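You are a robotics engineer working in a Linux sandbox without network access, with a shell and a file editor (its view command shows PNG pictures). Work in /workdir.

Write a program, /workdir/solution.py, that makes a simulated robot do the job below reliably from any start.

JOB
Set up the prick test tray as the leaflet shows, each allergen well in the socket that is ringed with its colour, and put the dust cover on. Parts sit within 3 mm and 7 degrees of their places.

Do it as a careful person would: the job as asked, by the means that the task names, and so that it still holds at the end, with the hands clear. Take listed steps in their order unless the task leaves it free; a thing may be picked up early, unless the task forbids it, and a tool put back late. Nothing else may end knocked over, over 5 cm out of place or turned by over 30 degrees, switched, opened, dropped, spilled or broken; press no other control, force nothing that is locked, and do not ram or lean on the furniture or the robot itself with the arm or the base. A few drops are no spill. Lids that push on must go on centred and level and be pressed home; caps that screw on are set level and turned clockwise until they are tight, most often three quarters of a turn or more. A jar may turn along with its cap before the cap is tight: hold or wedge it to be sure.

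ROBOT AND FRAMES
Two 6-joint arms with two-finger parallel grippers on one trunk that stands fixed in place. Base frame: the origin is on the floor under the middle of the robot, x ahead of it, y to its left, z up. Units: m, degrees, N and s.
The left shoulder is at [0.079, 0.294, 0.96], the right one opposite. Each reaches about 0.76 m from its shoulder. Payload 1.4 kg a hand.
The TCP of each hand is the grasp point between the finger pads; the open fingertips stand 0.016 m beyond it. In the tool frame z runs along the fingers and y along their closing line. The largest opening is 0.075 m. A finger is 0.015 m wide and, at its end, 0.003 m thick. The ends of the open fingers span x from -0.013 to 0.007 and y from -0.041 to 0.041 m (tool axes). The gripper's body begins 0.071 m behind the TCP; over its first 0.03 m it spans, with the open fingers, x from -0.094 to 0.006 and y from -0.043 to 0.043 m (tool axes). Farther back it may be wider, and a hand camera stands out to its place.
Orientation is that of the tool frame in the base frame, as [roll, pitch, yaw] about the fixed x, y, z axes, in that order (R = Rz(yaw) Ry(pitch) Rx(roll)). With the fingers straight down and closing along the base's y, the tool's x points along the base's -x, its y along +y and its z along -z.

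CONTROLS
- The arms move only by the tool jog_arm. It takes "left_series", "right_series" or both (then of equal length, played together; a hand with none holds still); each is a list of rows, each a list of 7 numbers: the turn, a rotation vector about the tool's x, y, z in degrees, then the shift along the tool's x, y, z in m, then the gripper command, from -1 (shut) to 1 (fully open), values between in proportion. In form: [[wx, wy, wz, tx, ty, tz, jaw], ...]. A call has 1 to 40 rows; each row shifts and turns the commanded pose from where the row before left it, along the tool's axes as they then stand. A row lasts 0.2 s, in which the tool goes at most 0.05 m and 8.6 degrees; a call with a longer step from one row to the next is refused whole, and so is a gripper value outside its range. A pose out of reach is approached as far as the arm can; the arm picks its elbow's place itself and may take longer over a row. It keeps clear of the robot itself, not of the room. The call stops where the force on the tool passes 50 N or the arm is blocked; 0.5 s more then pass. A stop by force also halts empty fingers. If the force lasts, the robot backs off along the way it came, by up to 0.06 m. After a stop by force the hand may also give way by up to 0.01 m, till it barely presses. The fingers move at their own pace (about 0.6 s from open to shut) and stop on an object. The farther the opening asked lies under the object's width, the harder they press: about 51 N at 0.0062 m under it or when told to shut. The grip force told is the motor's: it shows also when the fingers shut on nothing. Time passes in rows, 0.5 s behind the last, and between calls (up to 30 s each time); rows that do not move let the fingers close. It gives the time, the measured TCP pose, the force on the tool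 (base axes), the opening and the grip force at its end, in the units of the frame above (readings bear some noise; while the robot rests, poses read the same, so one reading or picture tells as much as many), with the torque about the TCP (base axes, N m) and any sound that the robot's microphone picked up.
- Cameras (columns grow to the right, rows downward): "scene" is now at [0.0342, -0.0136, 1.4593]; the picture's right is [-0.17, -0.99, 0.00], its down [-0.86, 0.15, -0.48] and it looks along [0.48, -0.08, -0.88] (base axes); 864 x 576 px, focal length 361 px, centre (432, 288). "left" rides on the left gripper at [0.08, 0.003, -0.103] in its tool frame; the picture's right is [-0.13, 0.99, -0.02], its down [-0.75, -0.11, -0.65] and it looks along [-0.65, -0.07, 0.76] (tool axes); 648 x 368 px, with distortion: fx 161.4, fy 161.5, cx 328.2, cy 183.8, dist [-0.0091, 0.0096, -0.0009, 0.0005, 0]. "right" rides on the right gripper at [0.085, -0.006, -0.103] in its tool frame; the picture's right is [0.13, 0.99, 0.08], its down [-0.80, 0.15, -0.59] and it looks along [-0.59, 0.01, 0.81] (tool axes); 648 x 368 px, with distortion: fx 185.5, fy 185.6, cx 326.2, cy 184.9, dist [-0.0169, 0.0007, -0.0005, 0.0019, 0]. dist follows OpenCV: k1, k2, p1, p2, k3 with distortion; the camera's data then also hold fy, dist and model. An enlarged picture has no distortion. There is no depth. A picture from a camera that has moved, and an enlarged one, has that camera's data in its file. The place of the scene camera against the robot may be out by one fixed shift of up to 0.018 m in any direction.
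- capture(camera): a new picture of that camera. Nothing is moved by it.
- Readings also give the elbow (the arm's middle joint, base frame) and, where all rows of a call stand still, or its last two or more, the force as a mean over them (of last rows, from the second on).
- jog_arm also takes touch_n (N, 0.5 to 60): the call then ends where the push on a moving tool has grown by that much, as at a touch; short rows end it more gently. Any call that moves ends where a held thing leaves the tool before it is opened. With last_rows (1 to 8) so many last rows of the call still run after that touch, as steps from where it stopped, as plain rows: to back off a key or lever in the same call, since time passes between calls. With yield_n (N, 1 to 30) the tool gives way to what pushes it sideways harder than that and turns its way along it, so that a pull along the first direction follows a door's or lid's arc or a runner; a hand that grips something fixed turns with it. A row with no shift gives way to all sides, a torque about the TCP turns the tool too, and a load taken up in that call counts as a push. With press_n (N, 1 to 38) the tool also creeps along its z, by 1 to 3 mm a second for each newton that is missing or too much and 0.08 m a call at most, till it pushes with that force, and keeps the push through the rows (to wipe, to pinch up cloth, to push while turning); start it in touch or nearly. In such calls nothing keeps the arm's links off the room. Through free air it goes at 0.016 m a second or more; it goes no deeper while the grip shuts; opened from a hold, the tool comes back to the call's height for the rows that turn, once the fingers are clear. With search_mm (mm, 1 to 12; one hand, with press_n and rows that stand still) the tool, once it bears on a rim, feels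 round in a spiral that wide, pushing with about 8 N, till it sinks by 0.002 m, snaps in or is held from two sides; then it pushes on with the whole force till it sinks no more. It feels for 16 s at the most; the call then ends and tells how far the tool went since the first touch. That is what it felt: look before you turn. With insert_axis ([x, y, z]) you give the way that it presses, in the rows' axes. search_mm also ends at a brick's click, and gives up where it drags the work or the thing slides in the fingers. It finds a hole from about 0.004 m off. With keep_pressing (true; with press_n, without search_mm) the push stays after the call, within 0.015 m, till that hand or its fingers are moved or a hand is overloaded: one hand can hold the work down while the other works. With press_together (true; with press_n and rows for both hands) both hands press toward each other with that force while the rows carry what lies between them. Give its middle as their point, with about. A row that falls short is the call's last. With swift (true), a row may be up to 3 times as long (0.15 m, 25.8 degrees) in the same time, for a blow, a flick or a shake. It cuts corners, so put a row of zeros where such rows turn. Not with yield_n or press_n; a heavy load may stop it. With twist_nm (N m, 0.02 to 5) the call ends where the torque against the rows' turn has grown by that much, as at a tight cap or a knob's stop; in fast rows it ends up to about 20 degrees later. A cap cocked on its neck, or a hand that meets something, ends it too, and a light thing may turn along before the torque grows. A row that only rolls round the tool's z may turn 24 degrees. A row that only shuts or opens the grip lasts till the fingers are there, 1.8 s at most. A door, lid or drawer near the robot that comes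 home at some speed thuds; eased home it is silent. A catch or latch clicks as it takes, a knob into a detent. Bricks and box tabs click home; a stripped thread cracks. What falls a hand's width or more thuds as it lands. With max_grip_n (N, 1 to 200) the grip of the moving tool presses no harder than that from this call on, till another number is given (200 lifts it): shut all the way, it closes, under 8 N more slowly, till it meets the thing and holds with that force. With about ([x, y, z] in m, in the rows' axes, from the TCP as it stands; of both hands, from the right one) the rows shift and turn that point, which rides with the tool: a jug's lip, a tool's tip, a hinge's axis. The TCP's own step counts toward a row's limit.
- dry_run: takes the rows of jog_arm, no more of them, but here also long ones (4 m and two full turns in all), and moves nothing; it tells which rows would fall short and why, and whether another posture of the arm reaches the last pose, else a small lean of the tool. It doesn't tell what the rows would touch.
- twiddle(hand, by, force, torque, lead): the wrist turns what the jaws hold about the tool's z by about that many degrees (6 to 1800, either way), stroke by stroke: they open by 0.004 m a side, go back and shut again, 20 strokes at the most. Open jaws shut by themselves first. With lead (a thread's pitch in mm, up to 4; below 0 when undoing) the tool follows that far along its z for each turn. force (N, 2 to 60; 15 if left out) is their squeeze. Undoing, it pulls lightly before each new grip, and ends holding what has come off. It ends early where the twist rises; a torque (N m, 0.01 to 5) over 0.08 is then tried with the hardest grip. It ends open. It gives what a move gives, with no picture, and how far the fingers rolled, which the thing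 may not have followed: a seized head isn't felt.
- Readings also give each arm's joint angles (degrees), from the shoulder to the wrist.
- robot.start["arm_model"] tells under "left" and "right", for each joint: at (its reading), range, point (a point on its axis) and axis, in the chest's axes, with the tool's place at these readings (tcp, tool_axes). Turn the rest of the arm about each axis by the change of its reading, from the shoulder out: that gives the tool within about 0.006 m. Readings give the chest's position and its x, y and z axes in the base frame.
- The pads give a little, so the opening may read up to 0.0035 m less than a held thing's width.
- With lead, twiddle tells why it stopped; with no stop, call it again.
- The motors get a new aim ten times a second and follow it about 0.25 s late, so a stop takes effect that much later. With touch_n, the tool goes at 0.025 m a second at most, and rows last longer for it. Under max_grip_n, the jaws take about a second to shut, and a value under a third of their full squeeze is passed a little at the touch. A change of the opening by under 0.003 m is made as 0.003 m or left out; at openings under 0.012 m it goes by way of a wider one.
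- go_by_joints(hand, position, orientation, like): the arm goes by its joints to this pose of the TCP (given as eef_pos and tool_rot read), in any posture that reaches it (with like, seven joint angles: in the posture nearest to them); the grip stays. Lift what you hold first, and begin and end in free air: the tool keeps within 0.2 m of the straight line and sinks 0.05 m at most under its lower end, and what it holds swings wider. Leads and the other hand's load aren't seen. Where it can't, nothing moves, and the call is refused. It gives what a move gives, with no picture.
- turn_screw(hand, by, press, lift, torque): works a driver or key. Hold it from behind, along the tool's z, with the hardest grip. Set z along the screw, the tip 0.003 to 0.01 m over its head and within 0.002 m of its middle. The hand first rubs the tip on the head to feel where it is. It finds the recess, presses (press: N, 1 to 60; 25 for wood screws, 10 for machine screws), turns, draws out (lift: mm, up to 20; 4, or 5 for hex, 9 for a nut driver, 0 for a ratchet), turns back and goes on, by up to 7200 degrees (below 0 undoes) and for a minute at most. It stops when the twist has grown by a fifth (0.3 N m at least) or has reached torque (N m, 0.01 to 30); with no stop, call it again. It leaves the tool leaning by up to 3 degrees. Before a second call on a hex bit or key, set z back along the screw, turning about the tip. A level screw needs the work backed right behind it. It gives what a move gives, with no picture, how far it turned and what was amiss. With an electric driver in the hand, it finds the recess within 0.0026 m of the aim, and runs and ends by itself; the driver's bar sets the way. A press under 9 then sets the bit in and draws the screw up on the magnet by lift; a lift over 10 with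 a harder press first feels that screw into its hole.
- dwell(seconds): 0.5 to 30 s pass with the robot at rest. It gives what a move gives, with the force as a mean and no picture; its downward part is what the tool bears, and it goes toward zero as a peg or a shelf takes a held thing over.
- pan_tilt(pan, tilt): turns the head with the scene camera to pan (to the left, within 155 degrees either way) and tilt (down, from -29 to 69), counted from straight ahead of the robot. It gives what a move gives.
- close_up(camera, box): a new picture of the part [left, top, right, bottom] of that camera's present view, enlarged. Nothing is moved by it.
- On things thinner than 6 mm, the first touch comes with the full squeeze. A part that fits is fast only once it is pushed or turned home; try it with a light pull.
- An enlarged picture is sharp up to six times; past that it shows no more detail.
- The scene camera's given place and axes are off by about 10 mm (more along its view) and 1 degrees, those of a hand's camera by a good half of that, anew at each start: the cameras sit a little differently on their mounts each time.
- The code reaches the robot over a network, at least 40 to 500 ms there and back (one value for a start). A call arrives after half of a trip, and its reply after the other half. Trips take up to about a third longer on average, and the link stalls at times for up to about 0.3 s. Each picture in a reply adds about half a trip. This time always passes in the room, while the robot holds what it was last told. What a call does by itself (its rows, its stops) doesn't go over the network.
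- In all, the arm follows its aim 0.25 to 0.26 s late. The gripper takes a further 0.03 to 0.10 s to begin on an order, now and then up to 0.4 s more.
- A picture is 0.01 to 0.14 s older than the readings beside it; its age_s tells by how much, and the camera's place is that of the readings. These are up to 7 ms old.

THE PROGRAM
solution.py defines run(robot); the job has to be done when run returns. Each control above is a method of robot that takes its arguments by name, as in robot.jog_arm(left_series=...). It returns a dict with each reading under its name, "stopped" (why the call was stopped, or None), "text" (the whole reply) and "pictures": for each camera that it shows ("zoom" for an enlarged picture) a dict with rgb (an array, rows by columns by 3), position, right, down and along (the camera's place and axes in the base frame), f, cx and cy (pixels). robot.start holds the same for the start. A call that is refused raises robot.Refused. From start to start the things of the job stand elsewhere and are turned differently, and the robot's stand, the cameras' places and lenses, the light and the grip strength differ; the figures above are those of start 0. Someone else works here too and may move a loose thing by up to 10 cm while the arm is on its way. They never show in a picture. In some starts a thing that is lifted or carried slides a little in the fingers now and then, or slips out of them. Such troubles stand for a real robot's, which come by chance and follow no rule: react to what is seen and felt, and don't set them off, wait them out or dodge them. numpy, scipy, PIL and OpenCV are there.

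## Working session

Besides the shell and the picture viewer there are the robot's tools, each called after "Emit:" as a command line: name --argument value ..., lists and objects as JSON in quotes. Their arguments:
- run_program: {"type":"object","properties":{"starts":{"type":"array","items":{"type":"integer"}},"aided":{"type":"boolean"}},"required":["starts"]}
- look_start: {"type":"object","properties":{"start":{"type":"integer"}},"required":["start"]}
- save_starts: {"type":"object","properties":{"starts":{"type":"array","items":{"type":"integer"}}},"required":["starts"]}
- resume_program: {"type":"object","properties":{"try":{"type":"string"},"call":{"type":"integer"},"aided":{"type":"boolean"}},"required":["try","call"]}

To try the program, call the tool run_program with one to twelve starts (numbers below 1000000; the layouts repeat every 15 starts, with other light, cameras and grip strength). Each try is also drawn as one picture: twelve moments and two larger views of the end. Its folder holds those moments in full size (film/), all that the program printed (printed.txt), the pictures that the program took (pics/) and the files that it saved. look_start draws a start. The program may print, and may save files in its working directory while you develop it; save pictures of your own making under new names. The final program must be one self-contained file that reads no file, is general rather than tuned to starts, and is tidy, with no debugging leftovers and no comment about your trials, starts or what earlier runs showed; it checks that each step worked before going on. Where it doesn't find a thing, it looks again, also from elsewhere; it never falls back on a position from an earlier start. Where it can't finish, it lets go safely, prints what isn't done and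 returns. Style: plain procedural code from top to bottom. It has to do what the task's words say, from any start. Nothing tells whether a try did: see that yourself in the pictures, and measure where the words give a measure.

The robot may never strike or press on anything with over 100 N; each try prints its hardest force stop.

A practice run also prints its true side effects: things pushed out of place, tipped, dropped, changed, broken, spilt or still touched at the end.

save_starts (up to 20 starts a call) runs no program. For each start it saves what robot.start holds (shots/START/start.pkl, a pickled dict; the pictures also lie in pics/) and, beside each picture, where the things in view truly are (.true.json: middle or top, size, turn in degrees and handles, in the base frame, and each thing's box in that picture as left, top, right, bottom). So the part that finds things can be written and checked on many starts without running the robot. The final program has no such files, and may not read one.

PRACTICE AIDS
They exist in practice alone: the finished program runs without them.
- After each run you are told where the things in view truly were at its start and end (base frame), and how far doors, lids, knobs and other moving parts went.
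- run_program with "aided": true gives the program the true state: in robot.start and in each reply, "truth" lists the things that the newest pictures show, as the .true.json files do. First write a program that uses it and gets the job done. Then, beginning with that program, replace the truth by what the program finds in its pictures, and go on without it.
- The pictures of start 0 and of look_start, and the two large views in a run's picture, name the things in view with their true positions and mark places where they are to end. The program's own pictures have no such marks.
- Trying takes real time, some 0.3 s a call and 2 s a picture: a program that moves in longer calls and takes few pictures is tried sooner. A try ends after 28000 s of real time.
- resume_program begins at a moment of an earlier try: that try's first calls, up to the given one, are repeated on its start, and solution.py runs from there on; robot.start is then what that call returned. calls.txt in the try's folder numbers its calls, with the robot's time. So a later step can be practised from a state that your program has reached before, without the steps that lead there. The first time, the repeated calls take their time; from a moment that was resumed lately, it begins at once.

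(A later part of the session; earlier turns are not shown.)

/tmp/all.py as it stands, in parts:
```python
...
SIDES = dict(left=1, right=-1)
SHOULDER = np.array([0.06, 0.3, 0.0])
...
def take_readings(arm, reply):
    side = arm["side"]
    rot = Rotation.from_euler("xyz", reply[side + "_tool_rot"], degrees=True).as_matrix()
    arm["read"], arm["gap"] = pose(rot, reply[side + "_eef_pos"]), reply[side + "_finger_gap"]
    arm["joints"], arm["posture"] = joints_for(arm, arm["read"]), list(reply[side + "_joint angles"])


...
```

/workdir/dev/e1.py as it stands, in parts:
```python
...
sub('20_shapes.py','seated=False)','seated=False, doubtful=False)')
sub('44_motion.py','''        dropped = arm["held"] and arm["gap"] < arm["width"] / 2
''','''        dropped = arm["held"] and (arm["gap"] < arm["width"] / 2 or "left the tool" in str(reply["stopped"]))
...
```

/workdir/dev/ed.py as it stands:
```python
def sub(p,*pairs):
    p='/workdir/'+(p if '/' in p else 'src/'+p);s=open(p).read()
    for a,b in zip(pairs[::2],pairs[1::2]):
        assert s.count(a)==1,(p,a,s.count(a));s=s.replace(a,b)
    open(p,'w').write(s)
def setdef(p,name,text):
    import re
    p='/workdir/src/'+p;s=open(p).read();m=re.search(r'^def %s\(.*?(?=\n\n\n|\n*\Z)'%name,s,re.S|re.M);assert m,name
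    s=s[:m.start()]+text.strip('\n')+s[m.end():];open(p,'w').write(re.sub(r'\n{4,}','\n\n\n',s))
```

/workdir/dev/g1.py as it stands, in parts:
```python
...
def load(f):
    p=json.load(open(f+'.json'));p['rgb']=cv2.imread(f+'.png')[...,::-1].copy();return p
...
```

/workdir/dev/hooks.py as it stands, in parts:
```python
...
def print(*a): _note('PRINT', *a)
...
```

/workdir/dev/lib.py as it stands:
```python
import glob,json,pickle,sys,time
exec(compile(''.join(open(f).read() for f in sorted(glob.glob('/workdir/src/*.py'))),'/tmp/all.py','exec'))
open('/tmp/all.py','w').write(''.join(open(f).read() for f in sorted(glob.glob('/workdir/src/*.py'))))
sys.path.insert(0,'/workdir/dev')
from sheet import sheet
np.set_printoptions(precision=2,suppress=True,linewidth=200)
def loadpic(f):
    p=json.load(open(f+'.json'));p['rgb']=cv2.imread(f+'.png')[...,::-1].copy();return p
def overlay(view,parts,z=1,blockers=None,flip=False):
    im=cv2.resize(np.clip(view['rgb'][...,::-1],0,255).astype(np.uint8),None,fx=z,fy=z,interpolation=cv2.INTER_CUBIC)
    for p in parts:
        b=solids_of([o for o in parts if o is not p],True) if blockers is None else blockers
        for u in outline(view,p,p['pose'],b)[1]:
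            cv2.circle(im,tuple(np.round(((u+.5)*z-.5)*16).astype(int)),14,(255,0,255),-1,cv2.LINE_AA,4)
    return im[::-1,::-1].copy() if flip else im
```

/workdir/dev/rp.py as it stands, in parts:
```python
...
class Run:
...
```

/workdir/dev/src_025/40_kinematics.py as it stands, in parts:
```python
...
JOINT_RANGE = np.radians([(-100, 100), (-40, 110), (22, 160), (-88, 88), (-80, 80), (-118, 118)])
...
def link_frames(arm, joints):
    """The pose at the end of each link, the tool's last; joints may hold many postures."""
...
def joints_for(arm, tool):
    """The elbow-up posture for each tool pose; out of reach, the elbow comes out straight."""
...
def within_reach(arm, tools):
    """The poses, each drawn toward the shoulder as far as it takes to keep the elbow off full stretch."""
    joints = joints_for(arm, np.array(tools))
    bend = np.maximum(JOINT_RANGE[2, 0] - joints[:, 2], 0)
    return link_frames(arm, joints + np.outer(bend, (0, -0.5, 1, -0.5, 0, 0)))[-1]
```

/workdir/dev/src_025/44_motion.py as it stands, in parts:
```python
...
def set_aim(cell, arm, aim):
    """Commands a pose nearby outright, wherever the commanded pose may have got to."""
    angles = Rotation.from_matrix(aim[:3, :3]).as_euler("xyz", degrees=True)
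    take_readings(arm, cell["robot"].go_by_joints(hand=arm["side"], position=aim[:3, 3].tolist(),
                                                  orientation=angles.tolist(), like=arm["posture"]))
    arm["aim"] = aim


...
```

```bash
cd /workdir; cat src/40_kinematics.py src/80_handle.py; cat dev/rp.py
```

```text
# ---------------------------------------------------------------- arm kinematics

SIDES = dict(left=1, right=-1)
SHOULDER = np.array([0.06, 0.3, 0.0])
# For each joint: its axis, and the link that follows it.
CHAIN = [(2, (0.02, 0, 0)), (1, (0, 0, 0.264)), (1, (-0.06, 0, 0.245)), (1, (0, 0, 0.074)),
         (0, (0, 0, 0)), (2, (0.044, 0, 0.1665))]
JOINT_RANGE = np.radians([(-100, 100), (-40, 110), (22, 160), (-88, 88), (-80, 80), (-118, 118)])


def tool_pose(yaw, lean, pos=(0, 0, 0)):
    """Fingers down, leaned forward about their closing line and then turned about the vertical."""
    return shift(*pos) @ spin(yaw) @ spin(180 - lean, (0, 1, 0))


def link_frames(arm, joints):
    """The pose at the end of each link, the tool's last; joints may hold many postures."""
    frames = [shift(*arm["base"])]
    for (axis, link), angle in zip(CHAIN, np.moveaxis(joints, -1, 0)):
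        a, b = (axis + 1) % 3, (axis + 2) % 3
        step = np.tile(np.eye(4), np.shape(angle) + (1, 1))
        step[..., a, a] = step[..., b, b] = np.cos(angle)
        step[..., b, a], step[..., a, b] = np.sin(angle), -np.sin(angle)
        frames.append(frames[-1] @ step @ shift(*link))
    return frames[1:]


def joints_for(arm, tool):
    """The elbow-up posture for each tool pose; out of reach, the elbow comes out straight."""
    rot = tool[..., :3, :3]
    wrist = tool[..., :3, 3] - rot @ CHAIN[5][1] - arm["base"]
    azimuth = np.arctan2(wrist[..., 1], wrist[..., 0])
    cos, sin = np.cos(azimuth)[..., None], np.sin(azimuth)[..., None]
    out, side = cos * rot[..., 0, :] + sin * rot[..., 1, :], cos * rot[..., 1, :] - sin * rot[..., 0, :]
    pitch = np.arctan2(out[..., 2], rot[..., 2, 2]) % (2 * np.pi)
    upper, (set_back, _, length), hand = CHAIN[1][1][2], CHAIN[2][1], CHAIN[3][1][2]
    fore = np.hypot(set_back, length)
    r = np.hypot(wrist[..., 0], wrist[..., 1]) - CHAIN[0][1][0] - hand * np.sin(pitch)
    z = wrist[..., 2] - hand * np.cos(pitch)
    bend = np.arccos(np.clip((r * r + z * z - upper ** 2 - fore ** 2) / (2 * upper * fore), -1, 1))
    shoulder = np.arctan2(r, z) - np.arctan2(fore * np.sin(bend), upper + fore * np.cos(bend))
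    elbow = bend - np.arctan2(set_back, length)
    return np.stack([azimuth, shoulder, elbow, pitch - shoulder - elbow,
                     -np.arcsin(np.clip(side[..., 2], -1, 1)), np.arctan2(side[..., 0], side[..., 1])], -1)


def joint_margin(joints):
    """Degrees left to the nearest end of a joint's usable range."""
    return np.degrees(np.minimum(joints - JOINT_RANGE[:, 0], JOINT_RANGE[:, 1] - joints).min(-1))


def within_reach(arm, tools):
    """The poses, each drawn toward the shoulder as far as it takes to keep the elbow off full stretch."""
    joints = joints_for(arm, np.array(tools))
    bend = np.maximum(JOINT_RANGE[2, 0] - joints[:, 2], 0)
    return link_frames(arm, joints + np.outer(bend, (0, -0.5, 1, -0.5, 0, 0)))[-1]


# ---------------------------------------------------------------- taking and putting

# For each kind: how high over its place the hand lines up and how far it reaches into its seat, in millimetres.
HOVER = dict(well=42, plate=42, applicator=45, cover=68)
ENTRY = dict(well=SOCKET_DEPTH, plate=14.7, applicator=21, cover=8.8)
GRIP = dict(well=35, plate=200, applicator=35, cover=200)
RUN_UP = np.radians([0.7, 0.7, 0.7, 1.2, 1.2, 1.2])
DEAD_BAND = np.radians([0, 0.6, 0.6, 0.9, 0, 0])
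MOST_LAG = np.radians([2, 3, 3.5, 4, 4, 4])


def descent(arm, tool, height):
    """The commanded joint angles that take the fingers straight down to the pose, ever more slowly."""
    levels = height * np.linspace(1, 0, 3 + int(np.sqrt(abs(height) / MM))) ** 2
    return joints_for(arm, reading_for(arm, np.array([shift(0, 0, z) @ tool for z in levels]))) + arm["lag"]


def lower(cell, arm, tool):
    """Goes straight down to the pose. Gives the height by which the fingers stay short of it."""
    drive(cell, arm, link_frames(arm, descent(arm, tool, true_tool(arm)[2, 3] - tool[2, 3])[1:])[-1])
    return true_tool(arm)[2, 3] - tool[2, 3]


def lift(cell, arm, height):
    """Goes straight up; each joint is first led across the band in which friction holds it still."""
    line = joints_for(arm, np.array([shift(0, 0, z) @ arm["aim"] for z in height * np.linspace(0, 1, 7) ** 1.5]))
    drive(cell, arm, link_frames(arm, line[1:] + np.clip(line[-1] - line[0], -DEAD_BAND, DEAD_BAND))[-1])


def approach(cell, arm, tool, height, tolerance):
    """Comes down on the pose from that height till the fingers stop within the tolerance.

    Friction holds a joint back by about the same angle whenever it comes from the same side, so each joint
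    gets a run-up, and its lag on one approach is added to its command on the next."""
    for gain in (1, 0.7, 0.6, 0.5):
        line = descent(arm, tool, height)
        side = np.where(line[-1] - line[0] > -0.003, RUN_UP, -RUN_UP)
        drive(cell, arm, link_frames(arm, np.vstack([line[0] - np.outer((0, 1, 1, 0.5, 0.15), side), line]))[-1], 0.015)
        lag = arm["lag"] + gain * (line[-1] - arm["joints"] - arm["lag"])
        arm["lag"] = lag / max(np.abs(lag / MOST_LAG).max(), 1)
        if np.linalg.norm((true_tool(arm) - tool)[:3, 3] * (1, 1, 0.45)) < tolerance:
            return


def hover_over(cell, arm, tool, height):
    for other in cell["arms"].values():
        if other is not arm:
            park(cell, other)
    travel(cell, arm, shift(0, 0, height + 0.02) @ tool, height_map(cell, known_parts(cell), 0.045))
    approach(cell, arm, shift(0, 0, height) @ tool, 0.02, np.inf)


def take(cell, part, move):
    """Looks at the part from close by and picks it up."""
    arm, grasp, source = move["arm"], move["grasp"], move["source"]
    arm["tried"].append(source @ grasp["tool"])
    set_gap(cell, arm, grasp["width"] + move["opening"])
    hover_over(cell, arm, source @ grasp["tool"], 0.04)
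    place = sight_resting(cell, arm, part, source)
    if place is None or np.linalg.norm((place - source)[:3, 3]) > 12 * MM or place[:3, 2] @ source[:3, 2] < 0.95:
        raise Mishap("it does not lie as it was seen")
    approach(cell, arm, place @ grasp["tool"], 0.035, min(1.5 * MM, move["opening"] / 5))
    hold = inv(true_tool(arm)) @ place
    if np.linalg.norm((hold @ grasp["tool"])[:3, 3]) > 5 * MM:
        raise Mishap("the hand could not get to it")
    hold[1, 3] = inv(grasp["tool"])[1, 3]
    set_gap(cell, arm, 0, max_grip_n=GRIP[part["kind"]])
    if not -3.5 * MM < arm["gap"] - grasp["width"] < 2 * MM:
        set_gap(cell, arm, grasp["width"] + move["opening"])
        raise Mishap("the fingers did not close on it")
    arm.update(held=part, hold=grasp.get("slant", np.eye(4)) @ hold, width=grasp["width"])
    arm["tried"].pop()
    part["pose"] = None
    lift(cell, arm, 0.04)


def check_hold(cell, arm, target):
    """Looks at the held part, which must still lie in the fingers as the move was planned. Gives the close-up."""
    view = sight_hold(cell, arm, target)
    slip = offset(arm["grasp"], inv(arm["hold"]))
    if np.linalg.norm(slip[3:]) > 7 * MM or np.degrees(np.linalg.norm(slip[:3])) > 8:
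        raise Mishap("it slid in the fingers")
    return view


def miss_of(cell, arm, view, seat):
    """How far each corner of the held part is from its place in the seat, wherever the view shows the tray."""
    part, place = arm["held"], true_tool(arm) @ arm["hold"]
    return corners_of(part, place) - corners_of(part, tray_drift(cell, arm, view, part, place) @ seat)


def feel_for_seat(cell, arm):
    """Presses the held well on the rim of its socket and lets the hand feel its way in.

    Where the hand gives up, the push is taken off and the well is set upright over its foot again."""
    down, upright = -true_tool(arm)[2, :3], arm["aim"][:3, :3]
    if not drive(cell, arm, [arm["aim"]] * 5, press_n=8, search_mm=4, insert_axis=down.tolist())["stopped"]:
        foot = apply(arm["hold"], -19 * arm["held"]["mm"] * UP)
        set_aim(cell, arm, pose(upright, apply(arm["read"], foot) - upright @ foot))


def insert(cell, arm, seat):
    """Lines the held part up just over its seat, lowers it, and checks that it went in.

    If it is caught more than once, the aim goes round the middle by a millimetre."""
    part = arm["held"]
    hover, entry = HOVER[part["kind"]] * MM, ENTRY[part["kind"]] * part["mm"]
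    aims = [seat, seat] + [shift(*way * MM) @ seat for way in spokes(4)[[0, 2, 1, 3]]]
    for aim in aims:
        for tolerance in np.array([1.3, 1.5, 1.8, 2.2, 3]) * MM:
            over = shift(0, 0, entry + 4 * MM) @ arm["drift"] @ aim @ inv(arm["hold"])
            approach(cell, arm, over, hover - entry - 4 * MM, 1.1 * MM)
            if np.linalg.norm(miss_of(cell, arm, check_hold(cell, arm, seat), aim)[:, :2], axis=1).max() < tolerance:
                break
        else:
            raise Mishap("it could not be lined up with its seat")
        tool = arm["drift"] @ aim @ inv(arm["hold"])
        sank = all(lower(cell, arm, shift(0, 0, z) @ tool) < short
                   for z, short in ((entry - 8 * MM, 4 * MM), (-2 * MM, 7 * MM)))
        if not sank and part["kind"] == "well":
            feel_for_seat(cell, arm)
        if miss_of(cell, arm, sight_hold(cell, arm, seat), seat)[:, 2].max() < entry / 2:
            return
        lift(cell, arm, entry + 0.012)
    raise Mishap("it did not go into its seat")


def touch_down(cell, arm, place):
    """Lowers the held part to the pose, and on till it bears on something."""
    for depth in np.array([3, 7, 11]) * MM:
        if lower(cell, arm, shift(0, 0, -depth) @ place @ inv(arm["hold"])) > 3 * MM:
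            return


def let_go(cell, arm, place):
    part, arm["held"] = arm["held"], None
    part.update(pose=place, doubtful=True)
    set_gap(cell, arm, arm["width"] + PUT_OPENING[part["kind"]])
    lift(cell, arm, 0.04)


def put(cell, part, move):
    """Carries the held part to its seat or to a stopover, lets it go and checks how it sits."""
    arm, target = move["arm"], move["target"]
    arm["grasp"] = move["grasp"]["tool"]
    arm["tried"].append(target @ arm["grasp"])
    hover_over(cell, arm, target @ inv(arm["hold"]), HOVER[part["kind"]] * MM)
    view = check_hold(cell, arm, target)
    if move["final"]:
        tray_drift(cell, arm, view, part, true_tool(arm) @ arm["hold"])
        insert(cell, arm, target)
    else:
        touch_down(cell, arm, target)
    arm["tried"].pop()
    let_go(cell, arm, move["rest"])
    part["doubtful"] = not sight_seated(cell, arm, part, target) if move["final"] else tilt_of(move["rest"]) > 1
"""replay helpers: R=Run('013_start3'); R.call(i) re-executes snapshot at call count i with recorded replies"""
import lib,zlib,os
from lib import *
class Refused(Exception): pass
class Run:
    def __init__(s,name):
        s.d='/workdir/runs/'+name;s.L=pickle.load(open(s.d+'/log.pkl','rb'));s.calls=s.L['calls'];s.Refused=Refused
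        s.lenses={k:dict(p,rgb=s.rgb('000_'+k)) for k,p in s.L['start']['pictures'].items()}
        F=sorted([os.path.basename(f)[:-4] for f in glob.glob(s.d+'/pics/*.png') if not os.path.basename(f).startswith('000')],key=lambda f:int(f.split('_')[0]))
        N=[i+1 for i,(_,_,r) in enumerate(s.calls) if r for c in r['pictures']];assert len(N)==len(F),(len(N),len(F));s.file=dict(zip(N,F))
    def rgb(s,n): return cv2.imread(s.d+'/pics/'+n+'.png')[...,::-1].copy()
    def __getattr__(s,name):
        if name.startswith('__'): raise AttributeError
        def f(**k):
            while s.calls[s.n][0]!=name: s.n+=1
            r=dict(s.calls[s.n][2]);s.n+=1
            r['pictures']={c:dict(p,rgb=s.rgb(s.file[s.n])) for c,p in r['pictures'].items()};return r
        return f
    def snaps(s,name): return [n for n,f,_ in s.L['snaps'] if f==name]
    def args(s,n,name):
        a,k=pickle.loads(zlib.decompress([b for m,f,b in s.L['snaps'] if f==name and m<=n][-1]));s.n=[m for m,f,b in s.L['snaps'] if f==name and m<=n][-1]
        a[0].update(robot=s,lenses=s.lenses);s.kw=k
        c=a[0]
        for m in c['arms'].values(): m['errors']=np.r_[m['errors'],0,0,0][:27];m.setdefault('drift',np.eye(4))
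        for p in c['parts']+[c['tray'],c['rack']]:
            q=make_part(p['kind'],c['scale'],None,p['colour']);p.update({k:q[k] for k in q if k not in('pose','seated','doubtful')})
        return a
V=[]
_hv=lib.hand_view
def hv(*a,**k):
    v=_hv(*a,**k);V.append(v);return v
lib.hand_view=hv
def mm(a,b):
    d=offset(a,b);return np.r_[d[3:]*1000,np.degrees(d[:3])].round(1)
def label(im,t):
    cv2.putText(im,str(t),(4,22),0,.7,(0,0,0),4);cv2.putText(im,str(t),(4,22),0,.7,(0,255,255),1);return im
```

```bash
cd /workdir/dev; cat > q.py <<'E'
from rp import *
np.set_printoptions(suppress=True,precision=3,linewidth=200)
R=Run('025_start85')
print([ (j['range']) for j in R.L['start']['arm_model']['left']['joints']] if 'joints' in R.L['start']['arm_model']['left'] else R.L['start']['arm_model']['left'])
for n in range(196,211):
    name,k,r=R.calls[n-1]
    if r: print(n,name,r['left_eef_pos'],r['left_tool_rot'],r['left_joint angles'],len(k.get('left_series',[])), r['stopped'])
    else: print(n,name,k)
E
python3 q.py; cat oor.py; python3 oor.py 025 | cut -c1-220; grep -n "SOUND\|PRINT" ../runs/025_start80/log.txt | cut -c1-220
```

```text
{'at': [26.49, 9.08, 0.01, 83.16, 87.59, 89.68, 26.58], 'range': [[-148.0, 173.0], [-88.0, 118.0], [0.0, 0.0], [2.0, 175.0], [-88.0, 88.0], [2.0, 178.0], [-118.0, 118.0]], 'point': [[0.06, 0.3, -0.0409], [0.0779, 0.2911, 0.0], [0.0779, 0.2911, 0.0], [0.1152, 0.2725, 0.2607], [0.3364, 0.1622, 0.3111], [0.3719, 0.1445, 0.2372], [0.3366, 0.1619, 0.2018]], 'axis': [[0.0, 0.0, -1.0], [0.4461, 0.895, 0.0], [0.0, 0.0, 0.0], [0.4461, 0.895, 0.0], [0.4461, 0.895, 0.0], [0.895, -0.4461, 0.0031], [-0.0003, 0.0064, 1.0]], 'slides': [False, False, False, False, False, False, False], 'tcp': [0.2926, 0.161, 0.0708], 'tool_axes': [[-1.0, -0.0016, -0.0003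], [-0.0016, 1.0, -0.0064], [0.0003, -0.0064, -1.0]]}
196 jog_arm [0.4018, 0.0488, 0.8352] [179.6, 18.9, 132.7] [36.1, 32.0, 0.0, 96.9, 32.5, 86.8, -10.5] 6 None
import pickle,glob,re,sys
for pre in sys.argv[1:]:
  for d in sorted(glob.glob('/workdir/runs/%s_start*'%pre)):
    L=pickle.load(open(d+'/log.pkl','rb'));o=[]
    for i,(n,k,r) in enumerate(L['calls']):
        if r and 'out of reach' in r['text']:
            s='left' if 'left_series' in k else 'right';m=re.search(r'row (\d+)',r['text'])
            o.append('%d:%s/%d e%d'%(i+1,m and m[1],len(k.get(s+'_series',[])),r[s+'_joint angles'][3]))
    if o: print(d[-11:],' '.join(o[:14]),len(o))
025_start80 191:21/21 e96 1
025_start85 199:13/13 e70 201:1/11 e70 203:1/19 e70 205:1/11 e71 207:1/12 e71 5
59: 133 PRINT green well: it slid in the fingers
105: 191 SOUND right hand out of reach, approached as far as the arm can: row 21 (row 21: the arm would meet the robot's body; short by 0.002 m and 3.0 degrees)
106: 191 PRINT orange well: the hand was stopped: out of reach
112: 196 PRINT orange well: it slid in the fingers
375: 540 PRINT The tray is set up and covered.Traceback (most recent call last):
  File "/workdir/dev/q.py", line 7, in <module>
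    if r: print(n,name,r['left_eef_pos'],r['left_tool_rot'],r['left_joint angles'],len(k.get('left_series',[])), r['stopped'])
                       ~^^^^^^^^^^^^^^^^
KeyError: 'left_eef_pos'
```

```bash
cd /workdir/dev; sed -i "s/    if r: print/    if r and 'left_eef_pos' in r: print/; /arm_model/d" q.py; python3 q.py | cut -c1-220; cat ../src/70_plan.py
```

```text
196 jog_arm [0.4018, 0.0488, 0.8352] [179.6, 18.9, 132.7] [36.1, 32.0, 0.0, 96.9, 32.5, 86.8, -10.5] 6 None
197 close_up {'camera': 'left', 'box': [198, 45, 420, 172]}
198 jog_arm [0.4013, 0.0491, 0.8357] [179.6, 18.8, 132.7] [36.2, 31.9, 0.0, 96.9, 32.6, 86.8, -10.5] 2 None
199 jog_arm [0.1972, 0.0096, 0.905] [178.8, -20.6, 121.4] [63.7, 42.4, 0.0, 70.7, 87.6, 89.4, 4.7] 13 None
200 go_by_joints {'hand': 'left', 'position': [0.1972, 0.0096, 0.913], 'orientation': [178.8, -20.600000000000005, 121.40000000000003], 'like': [63.7, 42.4, 0.0, 70.7, 87.6, 89.4, 4.7]}
201 jog_arm [0.1975, 0.0091, 0.9097] [178.8, -19.8, 121.4] [63.7, 41.4, 0.0, 70.8, 87.6, 89.4, 4.8] 11 None
202 go_by_joints {'hand': 'left', 'position': [0.1975, 0.0091, 0.9177], 'orientation': [178.8, -19.8, 121.40000000000003], 'like': [63.7, 41.4, 0.0, 70.8, 87.6, 89.4, 4.8]}
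203 jog_arm [0.1983, 0.0105, 0.91] [178.8, -20.0, 121.5] [63.6, 41.5, 0.0, 70.8, 87.8, 89.5, 4.8] 19 None
204 go_by_joints {'hand': 'left', 'position': [0.1983, 0.0105, 0.918], 'orientation': [178.8, -20.000000000000004, 121.50000000000003], 'like': [63.6, 41.5, 0.0, 70.8, 87.8, 89.5, 4.8]}
205 jog_arm [0.1964, 0.0112, 0.9132] [178.9, -19.6, 121.4] [63.7, 40.5, 0.0, 71.4, 87.7, 89.4, 4.8] 11 None
206 go_by_joints {'hand': 'left', 'position': [0.1964, 0.0112, 0.9212], 'orientation': [178.90000000000003, -19.600000000000016, 121.4], 'like': [63.7, 40.5, 0.0, 71.4, 87.7, 89.4, 4.8]}
207 jog_arm [0.1967, 0.0117, 0.9145] [178.9, -19.5, 121.4] [63.7, 40.3, 0.0, 71.5, 87.7, 89.4, 4.8] 12 None
208 go_by_joints {'hand': 'left', 'position': [0.1967, 0.0117, 0.9225], 'orientation': [178.9, -19.499999999999996, 121.40000000000003], 'like': [63.7, 40.3, 0.0, 71.5, 87.7, 89.4, 4.8]}
209 jog_arm [0.2489, 0.047, 0.8623] [179.5, 12.2, 118.0] [53.7, 13.4, 0.0, 116.4, 38.1, 88.7, -8.1] 10 None
210 jog_arm [0.25, 0.0465, 0.8448] [179.6, 12.8, 117.9] [53.6, 14.8, 0.0, 118.9, 33.5, 88.5, -8.3] 12 None


# ---------------------------------------------------------------- choosing arm, grasp and way

SOCKET_DEPTH = 16
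PAD, PAD_END, PAD_TIP = np.array([(0.5, 0, 7), (1.5, 0, 11.5), (0, 0, 14.5)]) * MM
# What it costs to come no nearer to anything than each of the MARGINS; the first entry is for a collision.
TIP_COSTS = np.array([np.inf, 7, 3, 1.5, 0.7, 0.2, 0, 0, 0])
HAND_COSTS = np.array([np.inf, np.inf, 14, 8, 4, 2, 0.7, 0.2, 0])
STOPOVER_COST = 5
HANDY_SPOTS = [(0.3, 0.2), (0.42, 0.18), (0.3, 0), (0.3, -0.2)]
# How much wider than a part the fingers open: to take it, to take it where room is short, and to let it go.
TAKE_OPENING, TIGHT_OPENING = 14 * MM, 5 * MM
PUT_OPENING = dict(well=8 * MM, plate=8 * MM, applicator=16 * MM, cover=20 * MM)


def grasps_of(part):
    """The ways to hold a part: the tool's pose in the part's frame, the width gripped, and a cost."""
    leans, steep = range(-30, 51, 10), [*range(-120, -59, 10), -52, -40, *range(60, 121, 10)]
    ways = dict(
        well=[((0, 0, 14.5), spin(0), leans, PAD, 20, 0), ((0, 0, 10), spin(0), steep, PAD_END, 20, 1),
              ((0, 0, -14.5), END_OVER_END, leans, PAD_END, 20, 1)]
        + [((0, 0, z), spin(0), [-120, -90, -60, 60, 90, 120], PAD_END, 20, 2) for z in (4, -2, -8)]
        + [((0, 0, 0), spin(side, (1, 0, 0)), [0], PAD_END, 38, 2) for side in (90, -90)],
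        plate=[((0, y, 15), spin(yaw), leans, PAD, 6, 0) for y in (96, -96) for yaw in (0, 180)],
        applicator=[((0, 0, 22), spin(yaw), leans, PAD, 24, 0) for yaw in (90, -90)]
        + [((0, 0, 23.5), spin(yaw), leans, PAD, 6, 4) for yaw in (0, 180)]
        + [((0, 0, z), spin(yaw), steep, PAD_TIP, width, 5) for yaw in (90, -90) for z, width in ((20, 24), (3, 54))]
        + [((0, 0, 13.2), spin(yaw) @ spin(side, (1, 0, 0)), range(-60, 61, 15), PAD_TIP, 27, 5)
           for yaw in (0, 180) for side in (90, -90)]
        + [((x, 0, 3), spin(yaw), range(0, 360, 30), PAD_END, 10, 6) for yaw in (0, 180) for x in (-19, 19)],
        cover=[((0, 0, 81), spin(yaw), leans, PAD, 44, 0) for yaw in (0, 180)]
        + [((0, 0, 81), spin(yaw), leans, PAD, 12, 4) for yaw in (90, -90)])[part["kind"]]
    return [dict(tool=shift(*np.multiply(middle, part["mm"])) @ facing @ tool_pose(0, lean) @ shift(*-pad),
                 width=width * part["mm"], cost=cost + min(abs(lean - 10), 40) ** 2 / 1200)
            for middle, facing, angles, pad, width, cost in ways for lean in angles]


def flat_view_cost(grasp):
    """What it costs that the hand's camera sees a seat from low down, where it can hardly tell near from far."""
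    return 80 * max(-grasp["tool"][2, 0] - 0.5, 0) ** 2


def holder(cell):
    return next((arm for arm in cell["arms"].values() if arm["held"]), None)


def present_grasp(arm):
    return dict(tool=inv(arm["hold"]), width=arm["width"], cost=0)


def alike(part, place):
    """All the poses in which the part looks as it does at this one."""
    if part["kind"] != "well":
        return [place, place @ spin(180)]
    axis = place[:3, 2]
    level = unit(np.cross(UP, axis) if abs(axis[2]) < 0.7 else np.cross(axis, (1, 0, 0)))
    return [pose(np.c_[np.cross(level, axis), level, axis], place[:3, 3]) @ spin(a) for a in range(0, 360, 12)]


def seats_of(cell, part):
    """The free places where the leaflet wants such a part, in the order in which they are best filled.

    The middle applicator comes last: the hand can lean there, as it must with one that has fallen over."""
    spots = dict(well=[(x, y, 19 - SOCKET_DEPTH) for (x, y), ring in zip(SOCKETS, cell["tray"]["colour"])
                       if ring == part["colour"]],
                 plate=[(0, 0, 13.3)], applicator=[(0, y, 38 - SOCKET_DEPTH) for y in (72, 36, -36, -72, 0)],
                 cover=[(0, 0, -8.8)])[part["kind"]]
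    seats = [cell["tray"]["pose"] @ shift(*np.multiply(spot, part["mm"])) for spot in spots]
    taken = [p["pose"] for p in cell["parts"] if p["seated"] and p["kind"] == part["kind"]]
    return [seat for seat in seats if all(np.linalg.norm((seat - t)[:3, 3]) > 0.01 for t in taken)]


def tool_costs(cell, arm, tools, gap, heights):
    """How awkward each tool pose is for the joints and for the room round the hand; infinite if impossible.

    A pose that has been tried costs more, so that a second attempt differs from the first."""
    costs = np.full(len(tools), np.inf)
    reads = reading_for(arm, tools, 1)
    margin = np.minimum(*(joint_margin(joints_for(arm, shift(0, 0, z) @ reads)) for z in (0, 0.07)))
    reachable, pts = np.flatnonzero((margin > 3) & (tools[:, 2, 2] < -0.45)), hand_points(arm, gap)
    for first in range(0, len(reachable), 100):
        able = reachable[first:first + 100]
        tips, rest = (swept(tools[able], pts[(pts[:, 2] > -5 * MM) == which]) for which in (True, False))
        beyond = (apply(inv(cell["mat"]["pose"]), rest[:, ::7]) / cell["mat"]["mm"])[..., 1]
        off_mat = np.maximum(np.abs(beyond).max(1) - BLOCKS["mat"][0][3] - 20, 0)
        costs[able] = (TIP_COSTS[clearance(heights, tips)] + HAND_COSTS[clearance(heights, rest)]
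                       + (np.maximum(28 - margin[able], 0) / 10) ** 2 + (off_mat / 45) ** 2)
        costs[able[(swept(reads[able], pts[::3])[..., ::2] < STAND_BERTH).all(2).any(1)]] = np.inf
    for tried in arm["tried"]:
        costs += 3 * np.exp(-(((tools - tried) * (1.6, 1.6, 1.6, 60)) ** 2).sum((1, 2)))
    return costs


def cheapest(cell, grasps, places, opening, heights, extra=0):
    """For each arm and grasp, the lowest cost over the part's poses, and which pose has it."""
    costs = np.zeros((len(cell["arms"]), len(grasps), len(places)))
    for (k, arm), width in itertools.product(enumerate(cell["arms"].values()), {g["width"] for g in grasps}):
        chosen = [i for i, g in enumerate(grasps) if g["width"] == width]
        tools = np.concatenate([np.array(places) @ grasps[i]["tool"] for i in chosen])
        costs[k, chosen] = tool_costs(cell, arm, tools, width + opening, heights).reshape(len(chosen), -1) + extra
    return costs.min(2), np.array(places)[costs.argmin(2)]


def on_mat(cell, part, place):
    """The pose raised or lowered till the part just touches the mat."""
    return shift(0, 0, cell["mat"]["pose"][2, 3] - corners_of(part, place)[:, 2].min()) @ place


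def free_places(cell, part, turns, heights):
    """For each turn, a few handy places on the mat where the part can be put down clear of everything."""
    mm, mat, places = part["mm"], cell["mat"]["pose"], []
    grid = np.array([shift(*apply(mat, (x * mm, y * mm, 0))[:2], 0)
                     for x in range(-135, 136, 15) for y in range(-270, 271, 15)])
    for t in turns:
        spots = grid @ on_mat(cell, part, pose(t[:3, :3]))
        pts = swept(spots, surface_points(part))
        within = (np.abs(apply(inv(mat), pts))[..., :2] < np.multiply(BLOCKS["mat"][0][2:4], mm)).all((1, 2))
        pts[..., 2] = mat[2, 3] + MARGINS[-1] + MM
        spots = spots[within & (clearance(heights, pts) == len(MARGINS))]
        if len(spots):
            nearest = {np.argmin(np.linalg.norm(spots[:, :2, 3] - wish, axis=1)) for wish in HANDY_SPOTS}
            places += [spots[k] for k in nearest]
    return places


def stopovers(cell, part, heights):
    """Free places where the part can be put down to be taken anew."""
    turns = [spin(yaw) @ RESTS[part["kind"]][-1][0] for yaw in range(0, 360, 45)]
    return free_places(cell, part, turns + [np.eye(4)] * (part["kind"] == "well"), heights)


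def settling(cell, part, place):
    """Poses from which the part, let go, comes to rest at this one on the mat, with a cost for each."""
    if part["kind"] != "well":
        return alike(part, place), 0
    tips, foot, poses = np.array([0, 7, -7, 13, -13]), shift(0, 0, -19 * part["mm"]), alike(part, place)
    tipped = [foot @ spin(tip, (0, 1, 0)) @ inv(foot) for tip in tips * (2 if tilt_of(place) > 45 else 1)]
    return [on_mat(cell, part, t @ tip) for tip in tipped for t in poses], np.repeat(tips ** 2 / 45, len(poses))


def plan_move(cell, part, opening=TAKE_OPENING):
    """The first move on the cheapest way to a seat, which may lead over stopovers; None if there is no way."""
    heights, grasps = height_map(cell, known_parts(cell, part)), grasps_of(part)
    arms, release = list(cell["arms"].values()), PUT_OPENING[part["kind"]]
    grasps += [present_grasp(arm) for arm in arms if arm["held"]]
    grip_costs = np.array([g["cost"] for g in grasps])
    if holder(cell):
        take, sources = np.full((len(arms), len(grasps)), np.inf), np.full((len(arms), len(grasps)), None)
        take[[bool(arm["held"]) for arm in arms], -1] = 0
    else:
        take, sources = cheapest(cell, grasps, alike(part, part["pose"]), opening, heights)
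    rests = seats = seats_of(cell, part)
    puts = [cheapest(cell, grasps, alike(part, seat), release, heights) for seat in seats]
    puts = [(costs + [flat_view_cost(g) for g in grasps], places) for costs, places in puts]
    onward = 1.5 * np.arange(len(seats))
    if (take + grip_costs + puts[0][0]).min() > take.min() + puts[0][0].min() + STOPOVER_COST:
        stops = stopovers(cell, part, heights)
        puts += [cheapest(cell, grasps, poses, release, heights, extra)
                 for poses, extra in (settling(cell, part, stop) for stop in stops)]
        takes = [cheapest(cell, grasps, alike(part, stop), TAKE_OPENING, heights)[0] for stop in stops]
        rests, onward = seats + stops, np.r_[onward, np.full(len(stops), np.inf)]
        for _ in range(3):
            best = np.min([put + rest for (put, _), rest in zip(puts, onward)], axis=0) + grip_costs
            onward[len(seats):] = [(again + best).min() + STOPOVER_COST for again in takes]
    total = np.array([take + grip_costs + put + rest for (put, _), rest in zip(puts, onward)])
    stop, side, grasp = np.unravel_index(np.argmin(total), total.shape)
    if np.isinf(total.min()):
        return None
    return dict(arm=arms[side], grasp=grasps[grasp], source=sources[side, grasp], opening=opening,
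                target=puts[stop][1][side, grasp], rest=rests[stop], final=stop < len(seats))


def plan_pick_up(cell, part):
    """Any way to get hold of an awkwardly placed part, or None.

    The fingertips may brush what it lies on, and the fingers may close at a slant, so that they turn it."""
    heights = height_map(cell, known_parts(cell, part)) - 6 * MM
    slants = {angle: shift(*PAD) @ spin(angle, (1, 0, 0)) @ shift(*-PAD) for angle in (0, 10, -10, 20, -20)}
    grasps = [dict(g, tool=g["tool"] @ slant, slant=slant, cost=g["cost"] / 2 + angle ** 2 / 60)
              for g in grasps_of(part) for angle, slant in slants.items()]
    costs, sources = cheapest(cell, grasps, alike(part, part["pose"]), TIGHT_OPENING, heights)
    side, grasp = np.unravel_index(np.argmin(costs + [g["cost"] for g in grasps]), costs.shape)
    if np.isinf(costs.min()):
        return None
    return dict(arm=list(cell["arms"].values())[side], grasp=grasps[grasp], source=sources[side, grasp],
                opening=TIGHT_OPENING)


def plan_set_down(cell, arm):
    """The move that puts the held part on the mat as nearly upright as the grasp allows; None if there is no room."""
    part, heights = arm["held"], height_map(cell, known_parts(cell))
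    turns = [tool_pose(yaw, lean) @ arm["hold"] for yaw in range(-90, 91, 45) for lean in range(-20, 51, 10)]
    places = np.reshape(free_places(cell, part, turns, heights), (-1, 4, 4))
    costs = tool_costs(cell, arm, shift(0, 0, 3 * MM) @ places @ inv(arm["hold"]),
                       arm["width"] + PUT_OPENING[part["kind"]], heights) + [tilt_of(t) / 4 for t in places]
    if not np.isfinite(costs).any():
        return None
    return dict(arm=arm, grasp=present_grasp(arm), target=places[costs.argmin()], rest=places[costs.argmin()],
                final=False)
```

```bash
cd /workdir/dev; cat > q.py <<'E'
from rp import *
np.set_printoptions(suppress=True,precision=2,linewidth=200)
D=[];M=[]
for d in sorted(glob.glob('/workdir/runs/025_start*')):
    L=pickle.load(open(d+'/log.pkl','rb'))
    for side in SIDES:
        arm=dict(side=side, base=SHOULDER * (1, SIDES[side], 1) + L['start']["chest position"])
        for n,k,r in L['calls']:
            if r and side+'_series' in k:
                take_readings(arm,r);q=np.array(r[side+'_joint angles']);sg=-SIDES[side]
                a=np.array([sg*q[0],q[1],q[3],q[4],sg*(q[5]-90),sg*q[6]]);D.append(np.degrees(arm['joints'])-a);M.append(a)
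D=np.array(D);M=np.array(M);print(D.mean(0),D.min(0),D.max(0));print(M.min(0),M.max(0)); print(np.percentile(M,[0.5,99.5],axis=0))
E
python3 q.py; cat ../src/10_base.py ../src/20_shapes.py
```

```text
[-0.   -0.02 -0.01  0.04 -0.   -0.  ] [-0.12 -0.23 -0.68 -0.27 -0.13 -0.19] [0.16 0.28 0.38 0.41 0.12 0.17]
[ -74.   -21.8   24.1  -32.2  -49.7 -104.2] [ 72.1  74.7 147.6  87.8  40.9 105.9]
[[-63.92  -4.72  42.13 -15.1  -45.12 -96.83]
 [ 70.72  66.02 141.6   82.2   38.64  98.36]]
"""Sets up the prick test tray: wells by colour, guide plate, twin applicators, dust cover.

Poses are 4 x 4 matrices in the base frame, in metres. The shapes of the kit are given in millimetres at
its nominal size; its true scale, all places and the errors of arms and cameras are measured in each run.
"""
import itertools

import cv2
import numpy as np
from scipy.optimize import least_squares, linear_sum_assignment
from scipy.spatial import ConvexHull
from scipy.spatial.transform import Rotation

MM = 0.001
UP = np.array([0.0, 0.0, 1.0])


class Mishap(Exception):
    """A step did not work, and the part has to be handled anew."""


# ---------------------------------------------------------------- poses

def pose(rot=np.eye(3), pos=(0, 0, 0)):
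    out = np.eye(4)
    out[:3, :3] = rot
    out[:3, 3] = pos
    return out


def shift(x, y, z):
    return pose(pos=(x, y, z))


def turn(vec):
    return cv2.Rodrigues(np.array(vec, float))[0]


def turn_vec(rot):
    return Rotation.from_matrix(rot[..., :3, :3]).as_rotvec()


def spin(degrees, axis=UP):
    return pose(turn(np.radians(degrees) * np.array(axis)))


def inv(t):
    return pose(t[:3, :3].T, -t[:3, :3].T @ t[:3, 3])


def apply(t, pts):
    return np.asarray(pts) @ t[:3, :3].T + t[:3, 3]


def unit(v):
    return v / (np.linalg.norm(v, axis=-1, keepdims=True) + 1e-12)


def nudged(t, step):
    """The pose turned about its own origin by step[:3] and shifted by step[3:], in base axes."""
    return pose(turn(step[:3]) @ t[:3, :3], t[:3, 3] + step[3:])


def offset(a, b):
    """The step that nudges pose a to pose b."""
    return np.r_[turn_vec(b[:3, :3] @ a[:3, :3].T), b[:3, 3] - a[:3, 3]]


def heading(v):
    return np.degrees(np.arctan2(v[1], v[0]))


def wrapped(degrees):
    return (degrees + 180) % 360 - 180


def tilt_of(t):
    return np.degrees(np.arccos(np.clip(t[2, 2], -1, 1)))


# ---------------------------------------------------------------- shapes

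WELL_COLOURS = dict(red=(110, 44, 40), brown=(74, 56, 41), green=(46, 94, 55), orange=(135, 82, 38),
                    black=(40, 43, 41), white=(148, 148, 142), blue=(41, 62, 105), yellow=(137, 118, 40),
                    pink=(141, 89, 102), purple=(74, 52, 92))
GREY, BLUE, TEAL = (128, 128, 128), (85, 120, 175), (60, 150, 155)
SOCKETS = [(x, y) for x in (20, -20) for y in (72, 36, 0, -36, -72)]
RING_R, PLATE_HOLE_R = 15.8, 10.9
MAT_THICKNESS = 0.008
WELL_PROFILE = [(5.2, 15.0), (5.9, 19.0), (8.0, 19.0), (10.0, 17.0), (10.0, -17.4), (8.3, -19.0), (0.0, -19.0)]
# Blocks of each part: middle x and y, half sizes in x and y, bottom, top, colour.
BLOCKS = dict(
    tray=[(0, 0, 48, 101.9, -8.8, 0, GREY), (0, 0, 53.8, 107.9, -19.5, -8.8, GREY),
          (0, 94, 35.8, 4.8, 0, 7.3, GREY), (0, -94, 35.8, 4.8, 0, 7.3, GREY)],
    plate=[(0, 0, 41.8, 99, -6, 0, BLUE), (0, 96, 15.6, 2.8, 0, 21.7, BLUE), (0, -96, 15.6, 2.8, 0, 21.7, BLUE)],
    applicator=[(0, 0, 26.7, 4.8, 0, 5.8, TEAL), (0, 0, 11.7, 2.4, 5.8, 26.4, TEAL),
                (20, 0, 2.6, 2.6, -21, 0, TEAL), (-20, 0, 2.6, 2.6, -21, 0, TEAL)],
    cover=[(0, 0, 51.9, 105.9, 0, 65.7, GREY), (0, 0, 5.4, 21.6, 65.7, 84.4, BLUE)],
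    rack=[(0, 0, 89.9, 31.8, -26, 0, GREY)],
    spacers=[(0, 0, 42, 75, -18, -6, GREY)],
    mat=[(0, 0, 164, 299.6, -8, 0, GREY)])


def chroma(rgb):
    """Colour without brightness, as two opponent log ratios."""
    v = np.log(np.asarray(rgb, np.float32) + 8)
    return np.stack([v[..., 0] - v[..., 1], (v[..., 0] + v[..., 1]) / 2 - v[..., 2]], -1)


def hue_of(rgb):
    """Direction of the chroma, fading to zero for grey."""
    c = chroma(rgb)
    return c / np.sqrt((c * c).sum(-1, keepdims=True) + 0.06)


def planes_of(corners):
    """A convex solid as rows (normal, offset); points inside it lie below all of them."""
    planes = ConvexHull(corners).equations
    return planes[np.unique(planes.round(5), axis=0, return_index=True)[1]]


def placed(planes, t):
    return planes @ inv(t)


def block_corners(x, y, half_x, half_y, low, high):
    return np.array(list(itertools.product((x - half_x, x + half_x), (y - half_y, y + half_y), (low, high))), float)


def spokes(count):
    a = (np.arange(count) + 0.5) * 2 * np.pi / count
    return np.c_[np.cos(a), np.sin(a), np.zeros(count)]


def edge_rows(points, tangent, face_a, face_b, colour):
    """Edge samples, one a row: point, tangent, the normals of the two faces that meet there, hue."""
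    return np.hstack([points] + [np.broadcast_to(v, (len(points), np.shape(v)[-1]))
                                 for v in (tangent, face_a, face_b, hue_of(colour))])


def block_edges(block, spacing):
    corners = block_corners(*block[:6])
    middle, half, axes = corners.mean(0), np.ptp(corners, axis=0) / 2, np.eye(3)
    rows = []
    for k, sign_a, sign_b in itertools.product(range(3), (-1, 1), (-1, 1)):
        count = int(min(2 * half[k] / spacing, 6 + half[k] / spacing))
        along = ((np.arange(count) + 0.5) * 2 / max(count, 1) - 1) * (half[k] - 1)
        a, b = sign_a * axes[k - 1], sign_b * axes[k - 2]
        rows.append(edge_rows(middle + (a + b) * half + along[:, None] * axes[k], axes[k], a, b, block[6]))
    return rows


def circle_edges(centre, radius, face_a, face_b, colour, count):
    """A level circle; the faces' normals are given as (outward, up)."""
    out = spokes(count)
    return edge_rows(out * radius + centre, np.cross(UP, out),
                     unit(out * face_a[0] + UP * face_a[1]), unit(out * face_b[0] + UP * face_b[1]), colour)


def make_part(kind, scale, place, colour=None):
    """A thing of the kit with its edges and its solids in its own frame."""
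    if kind == "well":
        faces = [(a[1] - b[1], b[0] - a[0]) for a, b in zip(WELL_PROFILE, WELL_PROFILE[1:])]
        rows = [circle_edges((0, 0, z), r, a, b, WELL_COLOURS.get(colour, GREY), 32)
                for (r, z), a, b in zip(WELL_PROFILE[1:], faces, faces[1:])]
        corners = [np.vstack([spokes(12) * r + UP * z for r, z in WELL_PROFILE[2:-1]])]
    else:
        spacing = dict(tray=8, plate=5, applicator=2, cover=3, rack=6).get(kind, 14)
        rows = [row for block in BLOCKS[kind] for row in block_edges(block, spacing)]
        corners = [block_corners(*block[:6]) for block in BLOCKS[kind]]
    if kind == "tray":
        rows += [circle_edges((x, y, 0), RING_R, (0.1, 1), (0.1, 1), WELL_COLOURS.get(name, GREY), 24)
                 for (x, y), name in zip(SOCKETS, colour or [None] * 10) if name != "white"]
    if kind == "plate":
        rows += [circle_edges((x, y, 0), PLATE_HOLE_R, (-0.1, 1), (-0.1, 1), BLUE, 20) for x, y in SOCKETS]
    edges = np.vstack(rows)
    edges[:, :3] *= scale * MM
    corners = [c * scale * MM for c in corners]
    return dict(kind=kind, colour=colour, pose=place, mm=scale * MM, edges=edges, corners=corners,
                solids=[planes_of(c) for c in corners], seated=False, doubtful=False)


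def solids_of(parts, opaque=False):
    """The parts' solids in the base frame; with opaque, without the clear shell of the cover."""
    return [placed(planes, part["pose"]) for part in parts
            for planes in part["solids"][int(opaque and part["kind"] == "cover"):]]


def hidden(eye, pts, solids, margin):
    """Which points have one of the solids, grown by the margin, between them and the eye."""
    out, ways = np.zeros(len(pts), bool), (pts - eye).T
    for planes in solids:
        at_eye = planes[:, :3] @ eye + planes[:, 3] - margin
        rate = planes[:, :3] @ ways + 1e-12
        cross = -at_eye[:, None] / rate
        enter = np.where(rate < 0, cross, 0).max(0)
        leave = np.where(rate > 0, cross, 1).min(0)
        out |= (enter < np.minimum(leave, 1)) & (leave > 0)
    return out


def visible_edges(part, place, eye, blockers):
    """Points, tangents, outward directions and hues of the part's edges that the eye can see."""
    edges, mm = part["edges"], part["mm"]
    local = apply(inv(place), eye)
    view = unit(local - edges[:, :3])
    facing = np.sort([(edges[:, k:k + 3] * view).sum(1) for k in (6, 9)], axis=0)
    edges = edges[(facing[1] > 0.1) & ((facing[0] < 0.02) | (facing[0] > 0.25))]
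    edges = edges[~hidden(local, edges[:, :3], part["solids"], -0.3 * MM)]
    if part["kind"] == "well" and np.hypot(*local[:2]) > 15 * mm:
        towards, spread = np.arctan2(local[1], local[0]), np.arccos(10 * mm / np.hypot(*local[:2]))
        heights = np.linspace(-15, 14, 14)[:, None] * UP
        for out in [np.array([np.cos(a), np.sin(a), 0]) for a in (towards - spread, towards + spread)]:
            colour = WELL_COLOURS.get(part["colour"], GREY)
            edges = np.vstack([edges, edge_rows((out * 10 + heights) * mm, UP, out, out, colour)])
    outward = edges[:, 6:9] + edges[:, 9:12]
    flat = (edges[:, 6:9] == edges[:, 9:12]).all(1)
    outward[flat, 2] = 0
    pts, rot = apply(place, edges[:, :3]), place[:3, :3]
    seen = ~hidden(eye, pts + unit(eye - pts) * 4 * MM, blockers, 1.0 * MM)
    return pts[seen], edges[seen, 3:6] @ rot.T, outward[seen] @ rot.T, edges[seen, 12:]
```

```bash
cd /workdir/dev; cat > q.py <<'E'
from ed import *
setdef('40_kinematics.py','within_reach','''def within_reach(arm, tools):
    """The poses, each changed as far as it takes to keep the elbow off full stretch and all joints off their ends."""
    joints = joints_for(arm, np.array(tools))
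    joints += np.outer(np.maximum(JOINT_RANGE[2, 0] - joints[:, 2], 0), (0, -0.5, 1, -0.5, 0, 0))
    return link_frames(arm, np.clip(joints, *0.98 * JOINT_RANGE.T))[-1]
''')
sub('44_motion.py','''    angles = Rotation.from_matrix(aim[:3, :3]).as_euler("xyz", degrees=True)
''','''    aim = within_reach(arm, [aim])[0]
    angles = Rotation.from_matrix(aim[:3, :3]).as_euler("xyz", degrees=True)
''')
E
python3 q.py; diff -r src_025 ../src; sh build.sh; python3 mock.py 023_start3 | tail -2 | cut -c1-150
```

```text
diff -r src_025/40_kinematics.py ../src/40_kinematics.py
55c55
<     """The poses, each drawn toward the shoulder as far as it takes to keep the elbow off full stretch."""
---
>     """The poses, each changed as far as it takes to keep the elbow off full stretch and all joints off their ends."""
57,58c57,58
<     bend = np.maximum(JOINT_RANGE[2, 0] - joints[:, 2], 0)
<     return link_frames(arm, joints + np.outer(bend, (0, -0.5, 1, -0.5, 0, 0)))[-1]
---
>     joints += np.outer(np.maximum(JOINT_RANGE[2, 0] - joints[:, 2], 0), (0, -0.5, 1, -0.5, 0, 0))
>     return link_frames(arm, np.clip(joints, *0.98 * JOINT_RANGE.T))[-1]
diff -r src_025/44_motion.py ../src/44_motion.py
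100a101
>     aim = within_reach(arm, [aim])[0]
1904 solution.py
['plate: the tray is not where it was', 'cover: the tray is not where it was', 'The tray is set up and covered.'] calls 423 real 57 cpu 60 MB 277
 56 == red left 0/-10>84/-10 w18 c0.3 0.11 t=105 | 73 == brown left -23/30>-96/30 w18 c0.3 0.11 t=0 | 90 == green right 48/30>72/30 w18 c0.3 0.12 t=0 
```

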